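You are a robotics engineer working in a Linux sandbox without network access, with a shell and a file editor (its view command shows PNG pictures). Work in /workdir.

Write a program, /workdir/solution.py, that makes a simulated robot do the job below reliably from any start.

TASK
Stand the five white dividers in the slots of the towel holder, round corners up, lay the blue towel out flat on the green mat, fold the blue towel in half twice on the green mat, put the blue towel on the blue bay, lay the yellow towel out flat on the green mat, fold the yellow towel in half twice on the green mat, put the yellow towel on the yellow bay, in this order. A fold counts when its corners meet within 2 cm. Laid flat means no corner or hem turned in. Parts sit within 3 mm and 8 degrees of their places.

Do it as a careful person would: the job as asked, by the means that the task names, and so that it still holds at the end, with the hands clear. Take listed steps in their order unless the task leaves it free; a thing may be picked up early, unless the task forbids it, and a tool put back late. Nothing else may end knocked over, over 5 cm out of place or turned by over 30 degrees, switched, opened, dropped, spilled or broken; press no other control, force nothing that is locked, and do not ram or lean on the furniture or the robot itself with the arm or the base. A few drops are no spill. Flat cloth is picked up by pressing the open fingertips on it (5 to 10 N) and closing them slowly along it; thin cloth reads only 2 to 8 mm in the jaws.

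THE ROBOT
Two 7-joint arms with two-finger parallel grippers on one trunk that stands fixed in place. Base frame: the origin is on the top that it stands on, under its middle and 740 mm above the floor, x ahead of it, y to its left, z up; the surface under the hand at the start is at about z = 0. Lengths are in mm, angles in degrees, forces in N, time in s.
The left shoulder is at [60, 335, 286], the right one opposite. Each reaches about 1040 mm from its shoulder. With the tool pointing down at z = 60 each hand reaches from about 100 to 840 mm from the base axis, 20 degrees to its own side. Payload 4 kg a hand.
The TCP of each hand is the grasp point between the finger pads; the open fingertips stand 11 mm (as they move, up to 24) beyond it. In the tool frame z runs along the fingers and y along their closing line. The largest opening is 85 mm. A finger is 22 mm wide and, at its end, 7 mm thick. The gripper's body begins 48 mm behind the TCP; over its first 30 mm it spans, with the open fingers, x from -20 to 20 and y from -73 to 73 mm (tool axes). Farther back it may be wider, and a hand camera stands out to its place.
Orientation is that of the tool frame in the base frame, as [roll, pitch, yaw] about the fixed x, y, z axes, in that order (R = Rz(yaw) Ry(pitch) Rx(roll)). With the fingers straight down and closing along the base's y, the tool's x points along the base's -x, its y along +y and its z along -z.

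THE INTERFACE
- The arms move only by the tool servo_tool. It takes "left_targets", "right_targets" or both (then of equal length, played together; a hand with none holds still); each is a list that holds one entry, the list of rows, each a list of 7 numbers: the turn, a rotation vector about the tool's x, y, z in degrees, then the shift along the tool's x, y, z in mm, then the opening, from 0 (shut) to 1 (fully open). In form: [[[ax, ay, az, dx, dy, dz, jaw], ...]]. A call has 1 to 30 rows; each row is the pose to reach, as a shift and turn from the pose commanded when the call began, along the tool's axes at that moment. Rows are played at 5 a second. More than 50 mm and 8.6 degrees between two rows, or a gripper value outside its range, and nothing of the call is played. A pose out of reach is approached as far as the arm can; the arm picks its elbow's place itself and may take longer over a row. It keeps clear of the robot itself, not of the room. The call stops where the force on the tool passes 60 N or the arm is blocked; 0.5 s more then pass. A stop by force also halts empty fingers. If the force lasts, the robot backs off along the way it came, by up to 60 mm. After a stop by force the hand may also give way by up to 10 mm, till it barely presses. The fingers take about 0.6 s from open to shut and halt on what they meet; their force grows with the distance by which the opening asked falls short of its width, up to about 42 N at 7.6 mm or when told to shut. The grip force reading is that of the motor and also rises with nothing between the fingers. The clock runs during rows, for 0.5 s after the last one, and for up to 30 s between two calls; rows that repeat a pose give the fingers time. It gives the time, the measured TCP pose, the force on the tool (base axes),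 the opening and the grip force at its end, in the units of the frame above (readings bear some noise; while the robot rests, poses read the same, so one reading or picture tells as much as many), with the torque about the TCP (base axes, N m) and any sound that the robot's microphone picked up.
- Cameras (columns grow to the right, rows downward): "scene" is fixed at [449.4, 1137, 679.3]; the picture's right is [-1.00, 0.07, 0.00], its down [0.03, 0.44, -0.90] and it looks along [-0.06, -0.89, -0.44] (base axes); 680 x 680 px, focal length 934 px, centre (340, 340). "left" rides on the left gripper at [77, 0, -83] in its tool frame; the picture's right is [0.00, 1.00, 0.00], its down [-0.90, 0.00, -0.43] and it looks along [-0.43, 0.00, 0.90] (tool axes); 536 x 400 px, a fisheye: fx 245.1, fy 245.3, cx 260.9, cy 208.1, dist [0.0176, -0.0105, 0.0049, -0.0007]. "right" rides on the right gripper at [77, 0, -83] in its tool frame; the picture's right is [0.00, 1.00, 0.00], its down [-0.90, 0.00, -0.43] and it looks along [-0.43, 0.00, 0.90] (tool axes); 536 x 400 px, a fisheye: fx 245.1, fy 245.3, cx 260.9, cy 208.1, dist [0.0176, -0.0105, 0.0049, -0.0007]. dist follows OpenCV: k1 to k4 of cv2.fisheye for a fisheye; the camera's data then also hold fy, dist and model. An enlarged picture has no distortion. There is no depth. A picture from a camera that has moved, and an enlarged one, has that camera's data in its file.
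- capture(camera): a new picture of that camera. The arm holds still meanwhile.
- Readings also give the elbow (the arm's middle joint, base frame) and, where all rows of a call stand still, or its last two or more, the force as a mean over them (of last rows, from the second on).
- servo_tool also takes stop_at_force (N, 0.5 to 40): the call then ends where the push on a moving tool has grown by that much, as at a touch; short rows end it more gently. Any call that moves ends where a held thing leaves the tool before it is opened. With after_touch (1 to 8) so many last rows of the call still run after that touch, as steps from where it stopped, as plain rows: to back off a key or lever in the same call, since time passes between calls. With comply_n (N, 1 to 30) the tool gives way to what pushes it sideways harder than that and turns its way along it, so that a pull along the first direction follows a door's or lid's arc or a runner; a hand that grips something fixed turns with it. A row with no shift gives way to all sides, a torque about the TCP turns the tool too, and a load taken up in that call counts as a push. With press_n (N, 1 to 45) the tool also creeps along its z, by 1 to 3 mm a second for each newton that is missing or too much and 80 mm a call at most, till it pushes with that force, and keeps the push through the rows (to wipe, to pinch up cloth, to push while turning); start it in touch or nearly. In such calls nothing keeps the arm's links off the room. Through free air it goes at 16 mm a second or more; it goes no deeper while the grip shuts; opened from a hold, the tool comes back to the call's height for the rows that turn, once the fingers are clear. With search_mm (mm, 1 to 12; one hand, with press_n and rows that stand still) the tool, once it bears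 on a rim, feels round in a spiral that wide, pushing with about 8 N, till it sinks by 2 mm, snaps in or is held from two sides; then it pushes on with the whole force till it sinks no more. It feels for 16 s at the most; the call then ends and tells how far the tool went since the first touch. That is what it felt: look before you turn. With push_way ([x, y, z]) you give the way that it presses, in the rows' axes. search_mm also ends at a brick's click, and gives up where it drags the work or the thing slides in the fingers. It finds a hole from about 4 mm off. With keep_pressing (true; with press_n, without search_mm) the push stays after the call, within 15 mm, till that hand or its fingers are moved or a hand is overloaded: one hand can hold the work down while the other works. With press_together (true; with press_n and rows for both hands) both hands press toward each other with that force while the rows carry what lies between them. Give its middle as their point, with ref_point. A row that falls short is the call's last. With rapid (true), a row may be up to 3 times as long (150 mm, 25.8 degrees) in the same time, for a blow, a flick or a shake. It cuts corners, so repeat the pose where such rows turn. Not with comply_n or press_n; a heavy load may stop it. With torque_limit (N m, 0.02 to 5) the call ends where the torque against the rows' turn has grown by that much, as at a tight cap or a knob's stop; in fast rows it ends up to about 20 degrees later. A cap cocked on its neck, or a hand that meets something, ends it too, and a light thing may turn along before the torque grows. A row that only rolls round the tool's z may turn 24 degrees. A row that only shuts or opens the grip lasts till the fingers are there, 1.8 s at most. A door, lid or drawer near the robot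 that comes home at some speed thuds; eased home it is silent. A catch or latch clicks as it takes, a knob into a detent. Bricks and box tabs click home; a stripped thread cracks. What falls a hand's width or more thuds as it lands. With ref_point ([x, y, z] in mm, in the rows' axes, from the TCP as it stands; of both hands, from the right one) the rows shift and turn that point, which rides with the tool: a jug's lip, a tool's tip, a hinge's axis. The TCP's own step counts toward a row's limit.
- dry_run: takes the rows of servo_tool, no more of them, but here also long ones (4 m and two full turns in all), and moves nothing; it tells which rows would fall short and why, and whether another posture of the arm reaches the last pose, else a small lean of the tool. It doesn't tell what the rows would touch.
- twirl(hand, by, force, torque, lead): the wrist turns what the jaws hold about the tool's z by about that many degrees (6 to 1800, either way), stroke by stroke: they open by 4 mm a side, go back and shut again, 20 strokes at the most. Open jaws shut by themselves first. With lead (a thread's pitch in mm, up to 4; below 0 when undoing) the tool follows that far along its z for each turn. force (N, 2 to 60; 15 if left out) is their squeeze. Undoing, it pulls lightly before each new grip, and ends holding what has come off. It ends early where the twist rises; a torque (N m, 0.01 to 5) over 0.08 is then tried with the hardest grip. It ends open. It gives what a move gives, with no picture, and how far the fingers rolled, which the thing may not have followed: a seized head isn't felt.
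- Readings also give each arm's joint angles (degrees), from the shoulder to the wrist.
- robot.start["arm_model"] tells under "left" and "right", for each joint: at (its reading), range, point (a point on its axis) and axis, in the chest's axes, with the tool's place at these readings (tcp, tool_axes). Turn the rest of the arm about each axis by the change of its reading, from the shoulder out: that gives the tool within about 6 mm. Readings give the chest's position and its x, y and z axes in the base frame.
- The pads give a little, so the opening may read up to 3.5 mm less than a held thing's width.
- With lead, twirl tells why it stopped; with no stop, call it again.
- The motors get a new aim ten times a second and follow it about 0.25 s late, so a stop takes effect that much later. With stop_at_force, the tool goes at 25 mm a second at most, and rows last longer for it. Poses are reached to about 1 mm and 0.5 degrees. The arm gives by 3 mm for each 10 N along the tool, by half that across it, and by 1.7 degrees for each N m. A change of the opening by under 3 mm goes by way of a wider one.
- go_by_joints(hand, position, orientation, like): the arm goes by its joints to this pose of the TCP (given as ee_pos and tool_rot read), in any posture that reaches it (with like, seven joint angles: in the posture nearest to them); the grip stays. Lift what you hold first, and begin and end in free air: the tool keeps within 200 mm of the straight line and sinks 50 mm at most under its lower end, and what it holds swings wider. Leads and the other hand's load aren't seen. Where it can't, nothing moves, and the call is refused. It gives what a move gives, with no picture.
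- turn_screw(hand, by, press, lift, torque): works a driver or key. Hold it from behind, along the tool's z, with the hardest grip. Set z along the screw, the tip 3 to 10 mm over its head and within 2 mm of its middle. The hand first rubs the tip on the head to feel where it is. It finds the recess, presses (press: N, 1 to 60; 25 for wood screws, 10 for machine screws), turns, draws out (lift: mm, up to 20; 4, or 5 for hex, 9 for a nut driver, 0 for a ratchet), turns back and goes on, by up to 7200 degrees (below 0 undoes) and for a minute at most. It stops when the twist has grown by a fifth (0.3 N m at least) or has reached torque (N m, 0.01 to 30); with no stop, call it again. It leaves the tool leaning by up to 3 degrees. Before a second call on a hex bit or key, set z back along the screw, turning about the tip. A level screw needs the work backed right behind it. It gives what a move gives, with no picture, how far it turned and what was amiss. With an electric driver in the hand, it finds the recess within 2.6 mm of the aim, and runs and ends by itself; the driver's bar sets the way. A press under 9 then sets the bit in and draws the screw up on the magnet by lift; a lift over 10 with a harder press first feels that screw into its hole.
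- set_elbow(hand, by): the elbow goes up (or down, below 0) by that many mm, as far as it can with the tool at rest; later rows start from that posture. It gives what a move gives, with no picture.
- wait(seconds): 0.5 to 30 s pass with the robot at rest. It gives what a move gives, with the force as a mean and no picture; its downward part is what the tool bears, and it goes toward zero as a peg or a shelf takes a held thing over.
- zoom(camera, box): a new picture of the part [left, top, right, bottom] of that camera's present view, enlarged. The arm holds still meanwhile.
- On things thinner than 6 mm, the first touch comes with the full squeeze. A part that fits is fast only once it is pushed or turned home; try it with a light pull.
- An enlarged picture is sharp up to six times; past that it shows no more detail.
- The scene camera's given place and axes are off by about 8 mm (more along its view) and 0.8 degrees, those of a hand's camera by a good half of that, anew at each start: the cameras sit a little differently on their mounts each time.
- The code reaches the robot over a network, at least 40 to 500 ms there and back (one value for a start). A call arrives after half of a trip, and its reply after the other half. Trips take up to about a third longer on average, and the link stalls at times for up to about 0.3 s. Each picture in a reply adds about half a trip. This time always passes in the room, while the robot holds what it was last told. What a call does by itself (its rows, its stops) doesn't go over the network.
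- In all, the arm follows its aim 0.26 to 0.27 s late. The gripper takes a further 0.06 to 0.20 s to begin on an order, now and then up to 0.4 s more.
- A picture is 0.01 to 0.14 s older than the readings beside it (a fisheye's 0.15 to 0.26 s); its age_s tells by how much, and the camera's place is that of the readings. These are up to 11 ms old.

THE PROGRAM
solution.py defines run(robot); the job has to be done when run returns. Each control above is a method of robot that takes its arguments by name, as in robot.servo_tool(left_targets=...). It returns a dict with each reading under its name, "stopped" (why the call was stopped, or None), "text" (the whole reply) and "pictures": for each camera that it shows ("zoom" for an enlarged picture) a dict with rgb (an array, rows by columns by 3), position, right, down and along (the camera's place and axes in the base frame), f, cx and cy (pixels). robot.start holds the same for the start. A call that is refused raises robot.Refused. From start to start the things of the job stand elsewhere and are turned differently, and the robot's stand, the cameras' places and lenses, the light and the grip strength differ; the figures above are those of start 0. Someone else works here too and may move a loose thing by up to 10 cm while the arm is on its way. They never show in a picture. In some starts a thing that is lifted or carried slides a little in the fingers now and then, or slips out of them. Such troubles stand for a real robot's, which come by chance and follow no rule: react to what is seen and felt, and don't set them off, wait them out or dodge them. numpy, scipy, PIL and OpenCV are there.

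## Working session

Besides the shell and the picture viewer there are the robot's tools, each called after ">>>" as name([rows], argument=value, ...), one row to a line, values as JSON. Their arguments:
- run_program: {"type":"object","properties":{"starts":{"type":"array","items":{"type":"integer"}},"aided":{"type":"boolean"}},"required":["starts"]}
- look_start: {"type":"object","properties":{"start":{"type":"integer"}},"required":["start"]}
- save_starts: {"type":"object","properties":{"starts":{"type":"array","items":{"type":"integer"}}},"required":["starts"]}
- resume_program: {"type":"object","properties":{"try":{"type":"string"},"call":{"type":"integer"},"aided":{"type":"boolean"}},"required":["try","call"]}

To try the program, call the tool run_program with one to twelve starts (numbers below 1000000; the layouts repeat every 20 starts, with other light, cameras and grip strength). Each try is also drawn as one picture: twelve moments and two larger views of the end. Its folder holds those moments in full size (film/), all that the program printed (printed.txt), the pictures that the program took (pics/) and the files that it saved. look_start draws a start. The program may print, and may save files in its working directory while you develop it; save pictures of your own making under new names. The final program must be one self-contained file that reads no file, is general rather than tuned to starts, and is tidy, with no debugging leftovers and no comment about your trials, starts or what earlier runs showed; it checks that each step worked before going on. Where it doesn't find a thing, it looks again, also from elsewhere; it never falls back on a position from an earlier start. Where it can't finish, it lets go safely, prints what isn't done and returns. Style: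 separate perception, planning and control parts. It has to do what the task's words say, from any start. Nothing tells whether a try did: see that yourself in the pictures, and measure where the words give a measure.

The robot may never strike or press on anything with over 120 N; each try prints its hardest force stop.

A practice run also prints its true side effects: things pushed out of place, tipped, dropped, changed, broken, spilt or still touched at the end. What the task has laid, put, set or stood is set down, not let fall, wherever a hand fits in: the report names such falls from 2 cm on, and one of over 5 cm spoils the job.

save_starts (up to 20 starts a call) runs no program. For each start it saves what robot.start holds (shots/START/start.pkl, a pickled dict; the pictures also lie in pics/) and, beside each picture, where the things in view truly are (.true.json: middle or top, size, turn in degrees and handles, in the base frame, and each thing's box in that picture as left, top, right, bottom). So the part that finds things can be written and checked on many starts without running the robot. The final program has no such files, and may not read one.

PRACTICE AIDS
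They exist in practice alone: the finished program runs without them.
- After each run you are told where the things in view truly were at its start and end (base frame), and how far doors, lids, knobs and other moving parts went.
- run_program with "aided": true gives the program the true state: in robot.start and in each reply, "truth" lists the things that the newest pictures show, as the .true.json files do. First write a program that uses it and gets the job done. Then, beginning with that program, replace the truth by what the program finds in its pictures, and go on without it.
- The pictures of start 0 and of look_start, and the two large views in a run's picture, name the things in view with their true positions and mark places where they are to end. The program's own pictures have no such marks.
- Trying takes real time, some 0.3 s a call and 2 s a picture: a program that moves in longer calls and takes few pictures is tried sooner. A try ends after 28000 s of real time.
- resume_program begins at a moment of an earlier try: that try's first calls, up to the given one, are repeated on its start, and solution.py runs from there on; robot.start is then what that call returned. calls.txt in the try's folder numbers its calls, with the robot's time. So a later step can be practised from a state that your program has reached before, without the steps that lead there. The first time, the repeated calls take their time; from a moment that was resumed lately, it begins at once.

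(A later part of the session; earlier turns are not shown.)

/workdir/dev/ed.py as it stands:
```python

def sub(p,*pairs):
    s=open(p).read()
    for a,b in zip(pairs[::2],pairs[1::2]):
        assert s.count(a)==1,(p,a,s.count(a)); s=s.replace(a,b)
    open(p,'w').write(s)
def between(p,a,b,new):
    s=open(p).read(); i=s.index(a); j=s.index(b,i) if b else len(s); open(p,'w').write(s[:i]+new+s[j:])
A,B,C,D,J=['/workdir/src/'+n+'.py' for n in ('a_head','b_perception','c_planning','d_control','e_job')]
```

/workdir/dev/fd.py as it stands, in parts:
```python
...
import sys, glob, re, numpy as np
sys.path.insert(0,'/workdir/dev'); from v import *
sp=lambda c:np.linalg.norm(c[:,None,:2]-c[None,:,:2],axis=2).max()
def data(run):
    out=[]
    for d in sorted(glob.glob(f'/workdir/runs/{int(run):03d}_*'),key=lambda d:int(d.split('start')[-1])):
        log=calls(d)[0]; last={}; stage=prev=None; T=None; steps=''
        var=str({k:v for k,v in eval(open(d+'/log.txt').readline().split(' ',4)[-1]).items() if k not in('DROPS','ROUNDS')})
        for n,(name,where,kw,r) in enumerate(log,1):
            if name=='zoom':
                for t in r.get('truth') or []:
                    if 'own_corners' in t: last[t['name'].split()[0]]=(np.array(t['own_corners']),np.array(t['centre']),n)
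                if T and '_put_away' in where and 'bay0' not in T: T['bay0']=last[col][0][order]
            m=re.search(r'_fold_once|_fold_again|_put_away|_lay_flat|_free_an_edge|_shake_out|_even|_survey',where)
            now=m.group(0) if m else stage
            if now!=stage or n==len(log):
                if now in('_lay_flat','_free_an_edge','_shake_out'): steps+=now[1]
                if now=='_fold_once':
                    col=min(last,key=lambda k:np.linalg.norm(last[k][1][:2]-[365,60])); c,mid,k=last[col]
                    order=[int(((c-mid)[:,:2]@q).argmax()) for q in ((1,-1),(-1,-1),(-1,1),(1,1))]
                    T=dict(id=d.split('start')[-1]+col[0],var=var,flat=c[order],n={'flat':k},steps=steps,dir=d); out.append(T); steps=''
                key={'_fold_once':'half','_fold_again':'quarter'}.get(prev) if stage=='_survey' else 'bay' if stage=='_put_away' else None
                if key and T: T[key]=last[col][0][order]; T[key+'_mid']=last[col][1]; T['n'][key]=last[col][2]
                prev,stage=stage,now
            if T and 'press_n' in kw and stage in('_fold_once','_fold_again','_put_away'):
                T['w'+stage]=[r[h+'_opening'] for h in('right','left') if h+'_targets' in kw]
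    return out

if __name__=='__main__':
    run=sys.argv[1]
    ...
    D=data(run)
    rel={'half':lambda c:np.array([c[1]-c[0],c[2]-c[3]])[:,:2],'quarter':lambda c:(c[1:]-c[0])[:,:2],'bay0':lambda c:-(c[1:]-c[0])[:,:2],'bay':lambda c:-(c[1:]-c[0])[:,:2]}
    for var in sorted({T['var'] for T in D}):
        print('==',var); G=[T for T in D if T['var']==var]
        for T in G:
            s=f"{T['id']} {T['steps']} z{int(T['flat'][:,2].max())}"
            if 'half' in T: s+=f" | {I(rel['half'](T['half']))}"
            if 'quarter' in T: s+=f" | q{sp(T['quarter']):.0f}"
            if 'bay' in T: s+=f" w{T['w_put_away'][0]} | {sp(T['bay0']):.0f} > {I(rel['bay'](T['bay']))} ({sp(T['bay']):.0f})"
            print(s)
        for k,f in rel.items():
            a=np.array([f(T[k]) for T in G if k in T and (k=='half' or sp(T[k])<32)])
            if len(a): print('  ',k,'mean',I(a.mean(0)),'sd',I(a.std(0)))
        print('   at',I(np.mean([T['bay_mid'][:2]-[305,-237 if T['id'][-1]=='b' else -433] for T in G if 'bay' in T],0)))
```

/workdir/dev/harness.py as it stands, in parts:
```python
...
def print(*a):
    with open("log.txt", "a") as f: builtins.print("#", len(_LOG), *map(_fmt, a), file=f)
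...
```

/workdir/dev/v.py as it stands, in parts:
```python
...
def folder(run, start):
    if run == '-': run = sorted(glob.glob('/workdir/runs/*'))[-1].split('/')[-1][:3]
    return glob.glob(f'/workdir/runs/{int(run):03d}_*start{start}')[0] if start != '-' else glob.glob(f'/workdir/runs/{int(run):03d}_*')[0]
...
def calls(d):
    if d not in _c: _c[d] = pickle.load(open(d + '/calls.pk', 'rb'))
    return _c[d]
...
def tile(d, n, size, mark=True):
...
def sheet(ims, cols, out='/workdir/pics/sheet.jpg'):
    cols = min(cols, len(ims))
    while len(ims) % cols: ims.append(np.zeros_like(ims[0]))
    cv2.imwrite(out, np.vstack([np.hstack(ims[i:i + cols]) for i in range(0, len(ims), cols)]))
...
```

>>> run_program(starts=[0,1,2,3,4,5,6,7,8,9,10,11], aided=true)

```text
start 0: the program ran to its end; ended at 670 s after 286 calls; force stops 0; side effects: none; picture: runs/056_start0/film.png
truly, at the start (base frame, mm): white divider middle [599.0, -442.0, 44.0], turned 18.0 degrees; white divider middle [586.0, -402.0, 44.0], turned 18.0 degrees; white divider middle [573.0, -362.0, 44.0], turned 18.0 degrees; white divider middle [560.0, -322.0, 44.0], turned 18.0 degrees; white divider middle [547.0, -282.0, 44.0], turned 18.0 degrees; blue towel middle [281.0, 348.0, 23.0], its own corners [[221.0, 386.0, 3.0], [297.0, 330.0, 4.0], [364.0, 234.0, 12.0], [226.0, 411.0, 38.0]], 27% lying open; green mat top [365.0, 60.0, 0.0], turned -90.0 degrees; blue bay top [305.0, -237.0, 12.0], turned -90.0 degrees; yellow towel middle [481.0, 348.0, 23.0], its own corners [[421.0, 386.0, 3.0], [497.0, 330.0, 4.0], [566.0, 236.0, 12.0], [426.0, 409.0, 37.0]], 27% lying open; yellow bay top [305.0, -433.0, 12.0], turned -90.0 degrees; divider stand middle [573.0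, -362.0, 9.0], turned 18.0 degrees; wooden towel holder middle [315.0, -335.0, 13.0], turned -90.0 degrees
truly, at the end (base frame, mm): white divider middle [311.0, -490.0, 23.0], turned 0.0 degrees; white divider middle [311.0, -531.0, 50.0], turned 0.0 degrees; white divider middle [572.0, -362.0, 44.0], turned 18.0 degrees; white divider middle [560.0, -322.0, 44.0], turned 18.0 degrees; white divider middle [547.0, -282.0, 44.0], turned 18.0 degrees; blue towel middle [304.0, -240.0, 24.0], its own corners [[243.0, -303.0, 15.0], [246.0, -301.0, 35.0], [237.0, -299.0, 25.0], [233.0, -305.0, 18.0]], 28% lying open; green mat top [365.0, 60.0, 0.0], turned -90.0 degrees; blue bay top [305.0, -238.0, 12.0], turned -90.0 degrees; yellow towel middle [301.0, -434.0, 28.0], its own corners [[221.0, -484.0, 33.0], [225.0, -486.0, 28.0], [245.0, -495.0, 54.0], [226.0, -490.0, 36.0]], 26% lying open; yellow bay top [305.0, -433.0, 12.0], turned -90.0 degrees; divider stand middle [573.0, -362.0, 9.0], turned 18.0 degrees; wooden towel holder middle [315.0, -335.0, 13.0], turned -90.0 degrees

start 1: the program ran to its end; ended at 553 s after 209 calls; force stops 0; side effects: none; picture: runs/056_start1/film.png
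truly, at the start (base frame, mm): white divider middle [578.0, -422.0, 44.0], turned -9.0 degrees; white divider middle [584.0, -380.0, 44.0], turned -9.0 degrees; white divider middle [591.0, -339.0, 44.0], turned -9.0 degrees; white divider middle [598.0, -297.0, 44.0], turned -9.0 degrees; white divider middle [605.0, -256.0, 44.0], turned -9.0 degrees; blue towel middle [281.0, 348.0, 23.0], its own corners [[221.0, 386.0, 3.0], [297.0, 330.0, 4.0], [364.0, 234.0, 12.0], [226.0, 411.0, 38.0]], 27% lying open; green mat top [365.0, 60.0, 0.0], turned -90.0 degrees; blue bay top [305.0, -237.0, 12.0], turned -90.0 degrees; yellow towel middle [481.0, 348.0, 23.0], its own corners [[421.0, 386.0, 3.0], [497.0, 330.0, 4.0], [566.0, 236.0, 12.0], [426.0, 409.0, 37.0]], 27% lying open; yellow bay top [305.0, -433.0, 12.0], turned -90.0 degrees; wooden towel holder middle [315.0, -335.0, 13.0], turned -90.0 degrees; divider stand middle [591.0, -339.0, 9.0], turned -9.0 degrees
truly, at the end (base frame, mm): white divider middle [578.0, -421.0, 44.0], turned -9.0 degrees; white divider middle [584.0, -380.0, 44.0], turned -9.0 degrees; white divider middle [591.0, -339.0, 44.0], turned -9.0 degrees; white divider middle [598.0, -297.0, 44.0], turned -9.0 degrees; white divider middle [605.0, -256.0, 44.0], turned -9.0 degrees; blue towel middle [304.0, -238.0, 24.0], its own corners [[240.0, -287.0, 15.0], [235.0, -288.0, 31.0], [233.0, -299.0, 23.0], [224.0, -292.0, 20.0]], 27% lying open; green mat top [365.0, 60.0, 0.0], turned -90.0 degrees; blue bay top [305.0, -237.0, 12.0], turned -90.0 degrees; yellow towel middle [447.0, -16.0, 15.0], its own corners [[511.0, -76.0, 7.0], [500.0, -61.0, 3.0], [512.0, -73.0, 36.0], [517.0, -72.0, 11.0]], 26% lying open; yellow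 bay top [305.0, -433.0, 12.0], turned -90.0 degrees; divider stand middle [591.0, -339.0, 9.0], turned -9.0 degrees; wooden towel holder middle [315.0, -335.0, 13.0], turned -90.0 degrees

start 2: the program ran to its end; ended at 609 s after 275 calls; force stops 1, the hardest at 60 N; side effects: none; picture: runs/056_start2/film.png
truly, at the start (base frame, mm): white divider middle [542.0, -426.0, 44.0], turned -4.0 degrees; white divider middle [545.0, -384.0, 44.0], turned -4.0 degrees; white divider middle [548.0, -342.0, 44.0], turned -4.0 degrees; white divider middle [551.0, -300.0, 44.0], turned -4.0 degrees; white divider middle [553.0, -258.0, 44.0], turned -4.0 degrees; blue towel middle [281.0, 348.0, 23.0], its own corners [[221.0, 386.0, 3.0], [297.0, 330.0, 4.0], [364.0, 234.0, 12.0], [226.0, 411.0, 38.0]], 27% lying open; green mat top [365.0, 60.0, 0.0], turned -90.0 degrees; blue bay top [305.0, -237.0, 12.0], turned -90.0 degrees; yellow towel middle [481.0, 348.0, 23.0], its own corners [[421.0, 386.0, 3.0], [497.0, 330.0, 4.0], [566.0, 236.0, 12.0], [426.0, 409.0, 37.0]], 27% lying open; yellow bay top [305.0, -433.0, 12.0], turned -90.0 degrees; divider stand middle [548.0, -342.0, 9.0], turned -4.0 degrees; wooden towel holder middle [315.0, -335.0, 13.0], turned -90.0 degrees
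truly, at the end (base frame, mm): white divider middle [312.0, -530.0, 50.0], turned 0.0 degrees; white divider middle [408.0, -432.0, 50.0], turned 90.0 degrees; white divider middle [523.0, -436.0, 21.0], turned 83.0 degrees; white divider middle [550.0, -300.0, 44.0], turned -4.0 degrees; white divider middle [553.0, -258.0, 44.0], turned -4.0 degrees; blue towel middle [308.0, -240.0, 25.0], its own corners [[252.0, -309.0, 15.0], [245.0, -285.0, 32.0], [243.0, -301.0, 25.0], [235.0, -303.0, 19.0]], 27% lying open; green mat top [365.0, 60.0, 0.0], turned -90.0 degrees; blue bay top [305.0, -238.0, 12.0], turned -90.0 degrees; yellow towel middle [304.0, -432.0, 24.0], its own corners [[243.0, -489.0, 15.0], [238.0, -488.0, 31.0], [234.0, -493.0, 24.0], [229.0, -491.0, 16.0]], 26% lying open; yellow bay top [305.0, -433.0, 12.0], turned -90.0 degrees; divider stand middle [548.0, -342.0, 9.0], turned -4.0 degrees; wooden towel holder middle [315.0, -335.0, 13.0], turned -90.0 degrees

start 3: the program ran to its end; ended at 910 s after 367 calls; force stops 0; side effects: towel yellow is still touched; picture: runs/056_start3/film.png
truly, at the start (base frame, mm): white divider middle [599.0, -400.0, 44.0], turned -1.0 degrees; white divider middle [600.0, -358.0, 44.0], turned -1.0 degrees; white divider middle [600.0, -316.0, 44.0], turned -1.0 degrees; white divider middle [601.0, -274.0, 44.0], turned -1.0 degrees; white divider middle [602.0, -232.0, 44.0], turned -1.0 degrees; blue towel middle [281.0, 348.0, 23.0], its own corners [[221.0, 386.0, 3.0], [297.0, 330.0, 4.0], [364.0, 234.0, 12.0], [226.0, 411.0, 38.0]], 27% lying open; green mat top [365.0, 60.0, 0.0], turned -90.0 degrees; blue bay top [305.0, -237.0, 12.0], turned -90.0 degrees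; yellow towel middle [481.0, 348.0, 23.0], its own corners [[421.0, 386.0, 3.0], [497.0, 330.0, 4.0], [566.0, 236.0, 12.0], [426.0, 409.0, 37.0]], 27% lying open; yellow bay top [305.0, -433.0, 12.0], turned -90.0 degrees; divider stand middle [600.0, -316.0, 9.0], turned -1.0 degrees; wooden towel holder middle [315.0, -335.0, 13.0], turned -90.0 degrees
truly, at the end (base frame, mm): white divider middle [488.0, -446.0, 17.0], turned -16.0 degrees; white divider middle [310.0, -531.0, 50.0], turned 0.0 degrees; white divider middle [602.0, -294.0, 42.0], turned -1.0 degrees; white divider middle [601.0, -268.0, 44.0], turned -1.0 degrees; white divider middle [602.0, -232.0, 44.0], turned -1.0 degrees; blue towel middle [300.0, -240.0, 24.0], its own corners [[242.0, -298.0, 15.0], [235.0, -296.0, 30.0], [233.0, -305.0, 23.0], [226.0, -302.0, 15.0]], 26% lying open; green mat top [365.0, 60.0, 0.0], turned -90.0 degrees; blue bay top [305.0, -238.0, 12.0], turned -90.0 degrees; yellow towel middle [481.0, 92.0, 6.0], its own corners [[472.0, 67.0, 3.0], [562.0, -82.0, 3.0], [324.0, 48.0, 13.0], [438.0, 282.0, 7.0]], 75% lying open; yellow bay top [305.0, -433.0, 12.0], turned -90.0 degrees; divider stand middle [600.0, -316.0, 9.0], turned -1.0 degrees; teal striped die middle [515.0, 185.0, -327.0], turned -90.0 degrees; wooden towel holder middle [315.0, -336.0, 13.0], turned -90.0 degrees; green parts board middle [485.0, -115.0, -349.0], turned -90.0 degrees

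start 4: the program ran to its end; ended at 647 s after 260 calls; force stops 0; side effects: none; picture: runs/056_start4/film.png
truly, at the start (base frame, mm): white divider middle [559.0, -425.0, 44.0], turned 7.0 degrees; white divider middle [554.0, -383.0, 44.0], turned 7.0 degrees; white divider middle [548.0, -342.0, 44.0], turned 7.0 degrees; white divider middle [543.0, -300.0, 44.0], turned 7.0 degrees; white divider middle [538.0, -258.0, 44.0], turned 7.0 degrees; blue towel middle [281.0, 348.0, 23.0], its own corners [[221.0, 386.0, 3.0], [297.0, 330.0, 4.0], [364.0, 234.0, 12.0], [226.0, 411.0, 38.0]], 27% lying open; green mat top [365.0, 60.0, 0.0], turned -90.0 degrees; blue bay top [305.0, -237.0, 12.0], turned -90.0 degrees; yellow towel middle [481.0, 348.0, 23.0], its own corners [[421.0, 386.0, 3.0], [497.0, 330.0, 4.0], [566.0, 236.0, 12.0], [426.0, 409.0, 37.0]], 27% lying open; yellow bay top [305.0, -433.0, 12.0], turned -90.0 degrees; divider stand middle [548.0, -342.0, 9.0], turned 7.0 degrees; wooden towel holder middle [315.0, -335.0, 13.0], turned -90.0 degrees
truly, at the end (base frame, mm): white divider middle [311.0, -530.0, 50.0], turned 0.0 degrees; white divider middle [408.0, -433.0, 50.0], turned 90.0 degrees; white divider middle [548.0, -342.0, 44.0], turned 7.0 degrees; white divider middle [543.0, -300.0, 44.0], turned 7.0 degrees; white divider middle [538.0, -258.0, 44.0], turned 7.0 degrees; blue towel middle [305.0, -239.0, 25.0], its own corners [[240.0, -290.0, 15.0], [234.0, -281.0, 31.0], [232.0, -299.0, 24.0], [224.0, -291.0, 21.0]], 27% lying open; green mat top [365.0, 60.0, 0.0], turned -90.0 degrees; blue bay top [305.0, -238.0, 12.0], turned -90.0 degrees; yellow towel middle [305.0, -437.0, 24.0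], its own corners [[231.0, -497.0, 20.0], [238.0, -494.0, 15.0], [249.0, -499.0, 41.0], [228.0, -495.0, 25.0]], 28% lying open; yellow bay top [305.0, -433.0, 12.0], turned -90.0 degrees; divider stand middle [548.0, -342.0, 9.0], turned 7.0 degrees; wooden towel holder middle [315.0, -335.0, 13.0], turned -90.0 degrees

start 5: the program ran to its end; ended at 681 s after 324 calls; force stops 0; side effects: none; picture: runs/056_start5/film.png
truly, at the start (base frame, mm): white divider middle [565.0, -410.0, 44.0], turned -21.0 degrees; white divider middle [580.0, -370.0, 44.0], turned -21.0 degrees; white divider middle [595.0, -331.0, 44.0], turned -21.0 degrees; white divider middle [610.0, -292.0, 44.0], turned -21.0 degrees; white divider middle [624.0, -253.0, 44.0], turned -21.0 degrees; blue towel middle [281.0, 348.0, 23.0], its own corners [[221.0, 386.0, 3.0], [297.0, 330.0, 4.0], [364.0, 234.0, 12.0], [226.0, 411.0, 38.0]], 27% lying open; green mat top [365.0, 60.0, 0.0], turned -90.0 degrees; blue bay top [305.0, -237.0, 12.0], turned -90.0 degrees; yellow towel middle [481.0, 348.0, 23.0], its own corners [[421.0, 386.0, 3.0], [497.0, 330.0, 4.0], [566.0, 236.0, 12.0], [426.0, 409.0, 37.0]], 27% lying open; yellow bay top [305.0, -433.0, 12.0], turned -90.0 degrees; divider stand middle [595.0, -331.0, 9.0], turned -21.0 degrees; wooden towel holder middle [315.0, -335.0, 13.0], turned -90.0 degrees
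truly, at the end (base frame, mm): white divider middle [312.0, -530.0, 50.0], turned 0.0 degrees; white divider middle [408.0, -433.0, 50.0], turned 90.0 degrees; white divider middle [312.0, -335.0, 50.0], turned 0.0 degrees; white divider middle [492.0, -302.0, 19.0], turned 52.0 degrees; white divider middle [624.0, -253.0, 44.0], turned -21.0 degrees; blue towel middle [303.0, -240.0, 24.0], its own corners [[233.0, -302.0, 18.0], [246.0, -299.0, 15.0], [250.0, -310.0, 38.0], [236.0, -307.0, 23.0]], 28% lying open; green mat top [365.0, 60.0, 0.0], turned -90.0 degrees; blue bay top [305.0, -238.0, 12.0], turned -90.0 degrees; yellow towel middle [301.0, -434.0, 25.0], its own corners [[240.0, -489.0, 15.0], [233.0, -490.0, 31.0], [231.0, -495.0, 24.0], [224.0, -485.0, 15.0]], 27% lying open; yellow bay top [305.0, -433.0, 12.0], turned -90.0 degrees; divider stand middle [595.0, -331.0, 9.0], turned -21.0 degrees; wooden towel holder middle [315.0, -335.0, 13.0], turned -90.0 degrees

start 6: the program ran to its end; ended at 603 s after 267 calls; force stops 0; side effects: none; picture: runs/056_start6/film.png
truly, at the start (base frame, mm): white divider middle [557.0, -441.0, 44.0], turned -6.0 degrees; white divider middle [561.0, -399.0, 44.0], turned -6.0 degrees; white divider middle [566.0, -358.0, 44.0], turned -6.0 degrees; white divider middle [570.0, -316.0, 44.0], turned -6.0 degrees; white divider middle [575.0, -274.0, 44.0], turned -6.0 degrees; blue towel middle [281.0, 348.0, 23.0], its own corners [[221.0, 386.0, 3.0], [297.0, 330.0, 4.0], [364.0, 234.0, 12.0], [226.0, 411.0, 38.0]], 27% lying open; green mat top [365.0, 60.0, 0.0], turned -90.0 degrees; blue bay top [305.0, -237.0, 12.0], turned -90.0 degrees; yellow towel middle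 [481.0, 348.0, 23.0], its own corners [[421.0, 386.0, 3.0], [497.0, 330.0, 4.0], [566.0, 236.0, 12.0], [426.0, 409.0, 37.0]], 27% lying open; yellow bay top [305.0, -433.0, 12.0], turned -90.0 degrees; wooden towel holder middle [315.0, -335.0, 13.0], turned -90.0 degrees; divider stand middle [566.0, -358.0, 9.0], turned -6.0 degrees
truly, at the end (base frame, mm): white divider middle [310.0, -511.0, 50.0], turned -5.0 degrees; white divider middle [559.0, -399.0, 48.0], turned -7.0 degrees; white divider middle [566.0, -358.0, 44.0], turned -6.0 degrees; white divider middle [570.0, -316.0, 44.0], turned -6.0 degrees; white divider middle [575.0, -274.0, 44.0], turned -6.0 degrees; blue towel middle [299.0, -236.0, 24.0], its own corners [[240.0, -295.0, 15.0], [232.0, -290.0, 30.0], [232.0, -301.0, 24.0], [224.0, -297.0, 15.0]], 27% lying open; green mat top [365.0, 60.0, 0.0], turned -90.0 degrees; blue bay top [305.0, -238.0, 12.0], turned -90.0 degrees; yellow towel middle [303.0, -436.0, 24.0], its own corners [[233.0, -497.0, 16.0], [246.0, -498.0, 15.0], [251.0, -500.0, 46.0], [231.0, -498.0, 21.0]], 27% lying open; yellow bay top [305.0, -433.0, 12.0], turned -90.0 degrees; divider stand middle [566.0, -358.0, 9.0], turned -6.0 degrees; wooden towel holder middle [315.0, -335.0, 13.0], turned -90.0 degrees

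start 7: the program ran to its end; ended at 770 s after 336 calls; force stops 0; side effects: none; picture: runs/056_start7/film.png
truly, at the start (base frame, mm): white divider middle [558.0, -388.0, 44.0], turned -11.0 degrees; white divider middle [566.0, -346.0, 44.0], turned -11.0 degrees; white divider middle [574.0, -305.0, 44.0], turned -11.0 degrees; white divider middle [582.0, -264.0, 44.0], turned -11.0 degrees; white divider middle [590.0, -223.0, 44.0], turned -11.0 degrees; blue towel middle [281.0, 348.0, 23.0], its own corners [[221.0, 386.0, 3.0], [297.0, 330.0, 4.0], [364.0, 234.0, 12.0], [226.0, 411.0, 38.0]], 27% lying open; green mat top [365.0, 60.0, 0.0], turned -90.0 degrees; blue bay top [305.0, -237.0, 12.0], turned -90.0 degrees; yellow towel middle [481.0, 348.0, 23.0], its own corners [[421.0, 386.0, 3.0], [497.0, 330.0, 4.0], [566.0, 236.0, 12.0], [426.0, 409.0, 37.0]], 27% lying open; yellow bay top [305.0, -433.0, 12.0], turned -90.0 degrees; divider stand middle [574.0, -305.0, 9.0], turned -11.0 degrees; wooden towel holder middle [315.0, -335.0, 13.0], turned -90.0 degrees
truly, at the end (base frame, mm): white divider middle [311.0, -530.0, 50.0], turned 0.0 degrees; white divider middle [408.0, -432.0, 50.0], turned 90.0 degrees; white divider middle [450.0, -324.0, 61.0], turned -5.0 degrees; white divider middle [310.0, -335.0, 50.0], turned 0.0 degrees; white divider middle [590.0, -223.0, 44.0], turned -11.0 degrees; blue towel middle [302.0, -239.0, 25.0], its own corners [[238.0, -294.0, 15.0], [233.0, -292.0, 31.0], [231.0, -300.0, 25.0], [223.0, -292.0, 15.0]], 27% lying open; green mat top [365.0, 60.0, 0.0], turned -90.0 degrees; blue bay top [305.0, -238.0, 12.0], turned -90.0 degrees; yellow towel middle [306.0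, -438.0, 23.0], its own corners [[227.0, -493.0, 18.0], [240.0, -492.0, 15.0], [249.0, -494.0, 45.0], [230.0, -495.0, 24.0]], 28% lying open; yellow bay top [305.0, -433.0, 12.0], turned -90.0 degrees; divider stand middle [574.0, -305.0, 9.0], turned -11.0 degrees; wooden towel holder middle [315.0, -335.0, 13.0], turned -90.0 degrees

start 8: the program ran to its end; ended at 714 s after 340 calls; force stops 0; side effects: none; picture: runs/056_start8/film.png
truly, at the start (base frame, mm): white divider middle [612.0, -402.0, 44.0], turned 11.0 degrees; white divider middle [604.0, -361.0, 44.0], turned 11.0 degrees; white divider middle [596.0, -320.0, 44.0], turned 11.0 degrees; white divider middle [588.0, -279.0, 44.0], turned 11.0 degrees; white divider middle [580.0, -238.0, 44.0], turned 11.0 degrees; blue towel middle [281.0, 348.0, 23.0], its own corners [[221.0, 386.0, 3.0], [297.0, 330.0, 4.0], [364.0, 234.0, 12.0], [226.0, 411.0, 38.0]], 27% lying open; green mat top [365.0, 60.0, 0.0], turned -90.0 degrees; blue bay top [305.0, -237.0, 12.0], turned -90.0 degrees; yellow towel middle [481.0, 348.0, 23.0], its own corners [[421.0, 386.0, 3.0], [497.0, 330.0, 4.0], [566.0, 236.0, 12.0], [426.0, 409.0, 37.0]], 27% lying open; yellow bay top [305.0, -433.0, 12.0], turned -90.0 degrees; divider stand middle [596.0, -320.0, 9.0], turned 11.0 degrees; wooden towel holder middle [315.0, -335.0, 13.0], turned -90.0 degrees
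truly, at the end (base frame, mm): white divider middle [311.0, -530.0, 50.0], turned 0.0 degrees; white divider middle [543.0, -173.0, 3.0], turned 12.0 degrees; white divider middle [408.0, -432.0, 50.0], turned 90.0 degrees; white divider middle [310.0, -336.0, 50.0], turned 0.0 degrees; white divider middle [552.0, -241.0, 56.0], turned 23.0 degrees; blue towel middle [312.0, -242.0, 24.0], its own corners [[251.0, -298.0, 15.0], [252.0, -302.0, 34.0], [236.0, -295.0, 22.0], [242.0, -304.0, 19.0]], 27% lying open; green mat top [365.0, 60.0, 0.0], turned -90.0 degrees; blue bay top [305.0, -238.0, 12.0], turned -90.0 degrees; yellow towel middle [302.0, -438.0, 24.0], its own corners [[239.0, -496.0, 15.0], [234.0, -492.0, 31.0], [231.0, -497.0, 24.0], [224.0, -493.0, 15.0]], 26% lying open; yellow bay top [305.0, -433.0, 12.0], turned -90.0 degrees; wooden towel holder middle [315.0, -335.0, 13.0], turned -90.0 degrees; divider stand middle [597.0, -323.0, 9.0], turned 11.0 degrees

start 9: the program ran to its end; ended at 680 s after 349 calls; force stops 0; side effects: none; picture: runs/056_start9/film.png
truly, at the start (base frame, mm): white divider middle [580.0, -417.0, 44.0], turned 13.0 degrees; white divider middle [571.0, -376.0, 44.0], turned 13.0 degrees; white divider middle [562.0, -335.0, 44.0], turned 13.0 degrees; white divider middle [553.0, -294.0, 44.0], turned 13.0 degrees; white divider middle [544.0, -253.0, 44.0], turned 13.0 degrees; blue towel middle [281.0, 348.0, 23.0], its own corners [[221.0, 386.0, 3.0], [297.0, 330.0, 4.0], [364.0, 234.0, 12.0], [226.0, 411.0, 38.0]], 27% lying open; green mat top [365.0, 60.0, 0.0], turned -90.0 degrees; blue bay top [305.0, -237.0, 12.0], turned -90.0 degrees; yellow towel middle [481.0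, 348.0, 23.0], its own corners [[421.0, 386.0, 3.0], [497.0, 330.0, 4.0], [566.0, 236.0, 12.0], [426.0, 409.0, 37.0]], 27% lying open; yellow bay top [305.0, -433.0, 12.0], turned -90.0 degrees; divider stand middle [562.0, -335.0, 9.0], turned 13.0 degrees; wooden towel holder middle [315.0, -335.0, 13.0], turned -90.0 degrees
truly, at the end (base frame, mm): white divider middle [311.0, -530.0, 50.0], turned 0.0 degrees; white divider middle [408.0, -434.0, 50.0], turned 90.0 degrees; white divider middle [310.0, -335.0, 50.0], turned 0.0 degrees; white divider middle [485.0, -322.0, 26.0], turned 21.0 degrees; white divider middle [574.0, -294.0, 26.0], turned 8.0 degrees; blue towel middle [314.0, -241.0, 25.0], its own corners [[241.0, -297.0, 15.0], [293.0, -310.0, 15.0], [250.0, -308.0, 34.0], [230.0, -304.0, 15.0]], 29% lying open; green mat top [365.0, 60.0, 0.0], turned -90.0 degrees; blue bay top [305.0, -238.0, 12.0], turned -90.0 degrees; yellow towel middle [305.0, -435.0, 25.0], its own corners [[235.0, -498.0, 21.0], [240.0, -490.0, 15.0], [249.0, -501.0, 39.0], [231.0, -498.0, 27.0]], 27% lying open; yellow bay top [305.0, -433.0, 12.0], turned -90.0 degrees; divider stand middle [553.0, -328.0, 9.0], turned 8.0 degrees; wooden towel holder middle [315.0, -335.0, 13.0], turned -90.0 degrees

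start 10: the program ran to its end; ended at 959 s after 360 calls; force stops 0; side effects: none; picture: runs/056_start10/film.png
truly, at the start (base frame, mm): white divider middle [570.0, -441.0, 44.0], turned 3.0 degrees; white divider middle [567.0, -399.0, 44.0], turned 3.0 degrees; white divider middle [565.0, -357.0, 44.0], turned 3.0 degrees; white divider middle [562.0, -315.0, 44.0], turned 3.0 degrees; white divider middle [560.0, -273.0, 44.0], turned 3.0 degrees; blue towel middle [281.0, 348.0, 23.0], its own corners [[221.0, 386.0, 3.0], [297.0, 330.0, 4.0], [364.0, 234.0, 12.0], [226.0, 411.0, 38.0]], 27% lying open; green mat top [365.0, 60.0, 0.0], turned -90.0 degrees; blue bay top [305.0, -237.0, 12.0], turned -90.0 degrees; yellow towel middle [481.0, 348.0, 23.0], its own corners [[421.0, 386.0, 3.0], [497.0, 330.0, 4.0], [566.0, 236.0, 12.0], [426.0, 409.0, 37.0]], 27% lying open; yellow bay top [305.0, -433.0, 12.0], turned -90.0 degrees; wooden towel holder middle [315.0, -335.0, 13.0], turned -90.0 degrees; divider stand middle [565.0, -357.0, 9.0], turned 3.0 degrees
truly, at the end (base frame, mm): white divider middle [305.0, -486.0, 22.0], turned 0.0 degrees; white divider middle [568.0, -398.0, 44.0], turned 4.0 degrees; white divider middle [565.0, -357.0, 44.0], turned 3.0 degrees; white divider middle [562.0, -315.0, 44.0], turned 3.0 degrees; white divider middle [560.0, -273.0, 44.0], turned 3.0 degrees; blue towel middle [297.0, -238.0, 24.0], its own corners [[235.0, -295.0, 15.0], [230.0, -292.0, 31.0], [228.0, -302.0, 24.0], [219.0, -294.0, 19.0]], 27% lying open; green mat top [365.0, 60.0, 0.0], turned -90.0 degrees; blue bay top [305.0, -238.0, 12.0], turned -90.0 degrees; yellow towel middle [300.0, -439.0,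 32.0], its own corners [[241.0, -501.0, 31.0], [225.0, -495.0, 35.0], [228.0, -496.0, 41.0], [229.0, -481.0, 42.0]], 26% lying open; yellow bay top [305.0, -433.0, 12.0], turned -90.0 degrees; divider stand middle [565.0, -357.0, 9.0], turned 3.0 degrees; wooden towel holder middle [315.0, -335.0, 13.0], turned -90.0 degrees

start 11: the program ran to its end; ended at 829 s after 392 calls; force stops 0; side effects: towel yellow is still touched; picture: runs/056_start11/film.png
truly, at the start (base frame, mm): white divider middle [594.0, -413.0, 44.0], turned 6.0 degrees; white divider middle [589.0, -371.0, 44.0], turned 6.0 degrees; white divider middle [585.0, -329.0, 44.0], turned 6.0 degrees; white divider middle [580.0, -288.0, 44.0], turned 6.0 degrees; white divider middle [576.0, -246.0, 44.0], turned 6.0 degrees; blue towel middle [281.0, 348.0, 23.0], its own corners [[221.0, 386.0, 3.0], [297.0, 330.0, 4.0], [364.0, 234.0, 12.0], [226.0, 411.0, 38.0]], 27% lying open; green mat top [365.0, 60.0, 0.0], turned -90.0 degrees; blue bay top [305.0, -237.0, 12.0], turned -90.0 degrees; yellow towel middle [481.0, 348.0, 23.0], its own corners [[421.0, 386.0, 3.0], [497.0, 330.0, 4.0], [566.0, 236.0, 12.0], [426.0, 409.0, 37.0]], 27% lying open; yellow bay top [305.0, -433.0, 12.0], turned -90.0 degrees; wooden towel holder middle [315.0, -335.0, 13.0], turned -90.0 degrees; divider stand middle [585.0, -329.0, 9.0], turned 6.0 degrees
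truly, at the end (base frame, mm): white divider middle [312.0, -530.0, 50.0], turned 0.0 degrees; white divider middle [528.0, -438.0, 18.0], turned 20.0 degrees; white divider middle [408.0, -433.0, 50.0], turned 90.0 degrees; white divider middle [311.0, -335.0, 50.0], turned 0.0 degrees; white divider middle [577.0, -246.0, 44.0], turned 6.0 degrees; blue towel middle [309.0, -243.0, 24.0], its own corners [[247.0, -305.0, 15.0], [245.0, -295.0, 32.0], [241.0, -305.0, 25.0], [229.0, -297.0, 20.0]], 27% lying open; green mat top [365.0, 60.0, 0.0], turned -90.0 degrees; blue bay top [305.0, -238.0, 12.0], turned -90.0 degrees; yellow towel middle [540.0, 110.0, 11.0], its own corners [[656.0, 108.0, 37.0], [415.0, 137.0, 3.0], [430.0, 146.0, 13.0], [525.0, 58.0, 30.0]], 40% lying open; yellow bay top [305.0, -433.0, 12.0], turned -90.0 degrees; divider stand middle [585.0, -329.0, 9.0], turned 6.0 degrees; wooden towel holder middle [315.0, -335.0, 13.0], turned -90.0 degrees
```

```bash
cd /workdir && python3 - <<'E'
import sys; sys.path.insert(0,'/workdir/dev')
from ed import *
between('/workdir/dev/fd.py',"    rel={'half'",None,'''    for var in sorted({T['var'] for T in D}):
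        print('==',var); G=[T for T in D if T['var']==var]
        for T in G:
            s=f"{T['id']} {T['steps']} p{T['par']}"
            if 'half' in T: s+=f" | {I(rel['half'](T['half']))}"
            if 'quarter' in T: s+=f" | q{sp(T['quarter']):.0f}"
            if 'bay' in T: s+=f" w{T['w_put_away'][0]} | {I(rel['bay'](T['bay']))} ({sp(T['bay']):.0f})"
            if len(sys.argv)<3: print(s)
        for par in (0,1):
          for k,f in rel.items():
            a=np.array([f(T[k]) for T in G if k in T and T['par']==par and (k=='half' or sp(T[k])<32)])
            if len(a): print('  ',par,k,len(a),'mean',I(a.mean(0)),'sd',I(a.std(0)))
        print('   spreads',sorted(int(round(sp(T['bay']))) for T in G if 'bay' in T))
''')
sub('/workdir/dev/fd.py',"if __name__","""rel={'half':lambda c:np.array([c[1]-c[0],c[2]-c[3]])[:,:2],'quarter':lambda c:(c[1:]-c[0])[:,:2],'bay':lambda c:(c[1:]-c[0])[:,[1,0]]*[-1,1]}
if __name__""","T=dict(id=","T=dict(par=order[0]%2,id=","if key and T:","if key and T and (key!='bay' or last[col][1][1]<-150):")
E
python3 dev/fd.py -; grep -E "towel:|CRASH|Setback|setback|NOTE" runs/056*/log.txt | grep -v "has left the tool" | sed 's/runs.056_//; s/.log.txt//' | cut -c1-210
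```

```text
== {'STACK_PINCH': (4, 70, 7, 28, 12), 'SKIM_FOLD': 0}
1b fl p0 | 7,-5 16,-18 | q14 w15.7 | 5,-16 12,-7 1,-5 (17)
1y fl p1 | 11,-8 5,-19 | q15
3b fl p0 | 9,-5 12,-18 | q15 w16.1 | 4,-16 7,-9 -2,-7 (16)
5b fl p1 | 7,-8 6,-16 | q14 w14.8 | 3,-13 8,-10 11,4 (19)
5y fl p0 | -2,-8 12,-21 | q8 w16.0 | -4,-16 6,-9 1,-7 (16)
7b fl p0 | 3,-9 18,-25 | q15 w13.7 | -2,-15 6,-7 -2,-5 (15)
7y flll p1 | 6,-7 1,-18 | q20 w14.3 | 1,-13 3,-10 2,9 (22)
9b fl p1 | -1,-4 3,-20 | q18 w12.8 | -13,-52 -6,-63 -2,-43 (63)
9y fl p1 | 9,1 5,-12 | q14 w13.7 | 8,-5 8,-9 11,9 (18)
11b fl p0 | -4,-8 8,-26 | q20 w14.5 | -8,-18 0,-6 -10,-2 (20)
   0 half 5 mean 3,-7 13,-22 sd 5,2 3,3
   0 quarter 5 mean 4,-9 7,-2 -4,-3 sd 5,1 7,3 7,3
   0 bay 5 mean -1,-16 6,-8 -2,-5 sd 5,1 4,1 4,2
   1 half 5 mean 6,-5 4,-17 sd 4,3 2,3
   1 quarter 5 mean 7,-6 7,-10 1,0 sd 5,3 4,5 4,6
   1 bay 3 mean 4,-10 6,-10 8,7 sd 3,4 2,0 4,2
   spreads [15, 16, 16, 17, 18, 19, 20, 22, 63]
== {}
0b fl p0 | 5,-6 13,-18 | q21 w13.3 | 2,-10 -4,-6 -2,3 (14)
0y fl p1 | 0,-6 4,-12 | q12 w14.1 | -2,-4 4,1 9,20 (26)
2b fl p0 | -2,-8 11,-18 | q24 w14.0 | -6,-17 -8,-9 -24,-7 (25)
2y fl p0 | 7,-6 17,-17 | q13 w14.2 | 2,-14 4,-9 -1,-5 (14)
4b fl p0 | 5,-8 17,-18 | q16 w17.3 | 1,-16 9,-8 -9,-6 (18)
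4y fl p1 | 6,-4 2,-13 | q16 w15.4 | 3,-7 1,-10 5,11 (21)
6b fl p0 | 5,-10 15,-16 | q13 w15.1 | 2,-16 6,-8 -5,-8 (16)
6y fl p1 | 7,-4 5,-11 | q12 w14.3 | -1,-13 0,-15 2,5 (20)
8b fl p0 | 3,-3 4,-12 | q15 w17.4 | 6,-9 -3,-15 4,1 (17)
8y fl p0 | 4,-8 10,-16 | q9 w15.8 | -3,-15 1,-8 -4,-5 (15)
10b fl p0 | 3,-9 17,-16 | q14 w17.1 | -1,-16 7,-7 -3,-5 (16)
10y flsfsfl p0 | 0,-12 16,-18 | q13 w19.1 | -6,-16 -5,-13 -20,-12 (23)
   0 half 9 mean 3,-8 13,-17 sd 3,2 4,2
   0 quarter 9 mean 4,-9 5,-6 -6,-3 sd 2,3 7,3 7,4
   0 bay 9 mean 0,-14 1,-9 -7,-5 sd 4,3 6,3 9,4
   1 half 3 mean 4,-5 4,-12 sd 3,1 1,1
   1 quarter 3 mean 4,-5 5,-12 3,-1 sd 3,1 3,3 1,1
   1 bay 3 mean 0,-8 2,-8 5,12 sd 2,4 2,7 3,6
   spreads [14, 14, 15, 16, 16, 17, 18, 20, 21, 23, 25, 26]
start0:# 63 NOTE _custom_run/_insert/call/hook [heard: thud]
start1:# 61 NOTE _custom_run/_take [stopped in row 6 (right hand): the held thing left the tool; the commanded pose is now the measured one]
start1:# 61 setback stopped in row 6 (right hand): the held thing left the tool; the commanded pose is now the measured one
start1:# 209 yellow towel: the pinch missed a layer
start1:# 209 CRASH Traceback (most recent call last):
start1:    raise Setback("the pinch missed a layer")
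start1:<run_path>.Setback: the pinch missed a layer
start10:# 64 NOTE _custom_run/_insert/call/hook [heard: thud]
start10:# 263 yellow towel: it hangs doubled
start11:# 82 NOTE _custom_run/_insert/travel/call/hook [heard: thud]
start11:# 262 yellow towel: it hangs doubled
start11:# 291 yellow towel: it hangs doubled
start11:# 320 yellow towel: it hangs doubled
start11:# 349 yellow towel: it hangs doubled
start11:# 378 yellow towel: it hangs doubled
start11:# 392 CRASH Traceback (most recent call last):
start11:    raise Setback(f"the {self.colour} towel could not be finished")
start11:<run_path>.Setback: the yellow towel could not be finished
start2:# 114 NOTE _custom_run/_insert [stopped in row 4 (right hand): the force on the tool passed its limit at 60 N (the readings are from after the stop); the commanded pose is now the measured one]
start2:# 114 setback stopped in row 4 (right hand): the force on the tool passed its limit at 60 N (the readings are from after the stop); the commanded pose is now the measured one
start3:# 111 NOTE _custom_run/_take [stopped in row 6 (right hand): the held thing left the tool; the commanded pose is now the measured one]
start3:# 111 setback stopped in row 6 (right hand): the held thing left the tool; the commanded pose is now the measured one
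start3:# 258 yellow towel: it hangs doubled
start3:# 326 yellow towel: it hangs doubled
start3:# 367 CRASH Traceback (most recent call last):
start3:    raise Setback(f"the {self.colour} towel could not be finished")
start3:<run_path>.Setback: the yellow towel could not be finished
start4:# 99 NOTE _custom_run/_take [stopped in row 6 (right hand): the held thing left the tool; the commanded pose is now the measured one]
start4:# 99 setback stopped in row 6 (right hand): the held thing left the tool; the commanded pose is now the measured one
start5:# 80 NOTE _custom_run/_insert/travel/call/hook [heard: thud]
start5:# 149 NOTE _custom_run/_insert/travel/call/hook [heard: thud]
start7:# 133 NOTE _custom_run/_insert/call/hook [heard: thud]
start8:# 102 NOTE _custom_run/_next_in_stand/_sight/_look_along/travel [heard: thud, thud]
start8:# 161 NOTE _custom_run/_insert/travel/call/hook [heard: thud]
start9:# 191 setback no divider between the fingers
start9:# 192 NOTE _custom_run/finish/_survey/rest/travel [heard: thud]
```

```bash
cd /workdir && python3 - <<'E'
import sys; sys.path.insert(0,'/workdir/dev')
from v import *
ims=[]
for s,a,b in ((11,245,322),(3,240,367)):
    d=folder(56,s); log=calls(d)[0]
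    ims+=[tile(d,n,260) for n in range(a,min(b,len(log))+1) if log[n-1][0]=='zoom']
sheet(ims[:24],6); print(len(ims))
E
```

```text
35
```

View /workdir/pics/sheet.jpg

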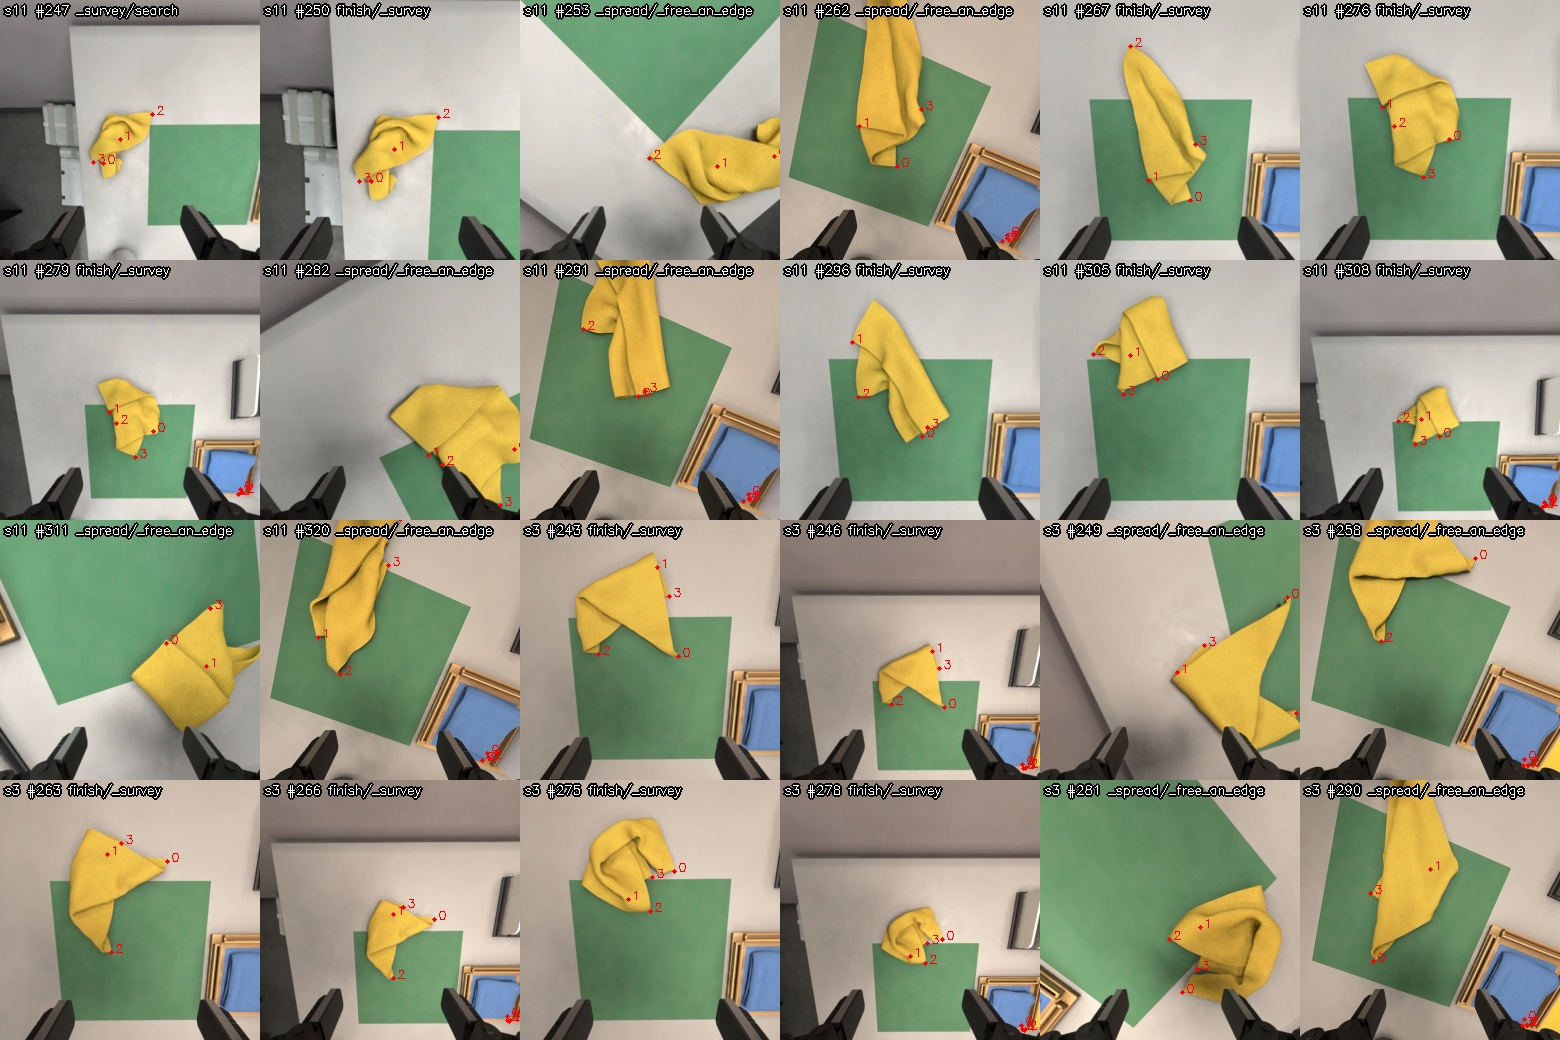

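```bash
cd /workdir && grep -A40 CRASH runs/056_start1/log.txt | tail -6 | cut -c1-200; grep pinch runs/056_start1/log.txt | tail -3|cut -c1-100; python3 dev/v.py calls 56 2 111 114 | cut -c1-160; python3 - <<'E'
import sys; sys.path.insert(0,'/workdir/dev')
from v import *
ims=[]
for s in (0,2,3,5,6,7,8,9,11):
    d=folder(56,s); log=calls(d)[0]
    ns=[n for n,c in enumerate(log,1) if c[0]=='zoom' and '_overview' in c[1]][::5]
    ims+=[tile(d,n,390) for n in (ns if s in(3,8,9) else ns[-1:])]
sheet(ims[:12],4); print(len(ims))
E
```

```text
  File "solution.py", line 1366, in hook
    rows = kw[f"{hands[-1]}_targets"][0]
                 ~~~~~^^^^
IndexError: list index out of range

# 209 real 1446.3
  File "solution.py", line 1092, in _pinch
    raise Setback("the pinch missed a layer")
<run_path>.Setback: the pinch missed a layer
111 servo _custom_run/_insert/travel  r 15 [ 408.3 -433.   188.5] F [-0.7 -0.2 -0.9] o 5.8
112 wait _custom_run/_insert/look 
113 zoom _custom_run/_insert/look {'camera': 'right'}
114 servo _custom_run/_insert  r 4 [ 413.8 -434.   154.8] F [ 0.1 -1.3  2.2] o 5.8
10
```

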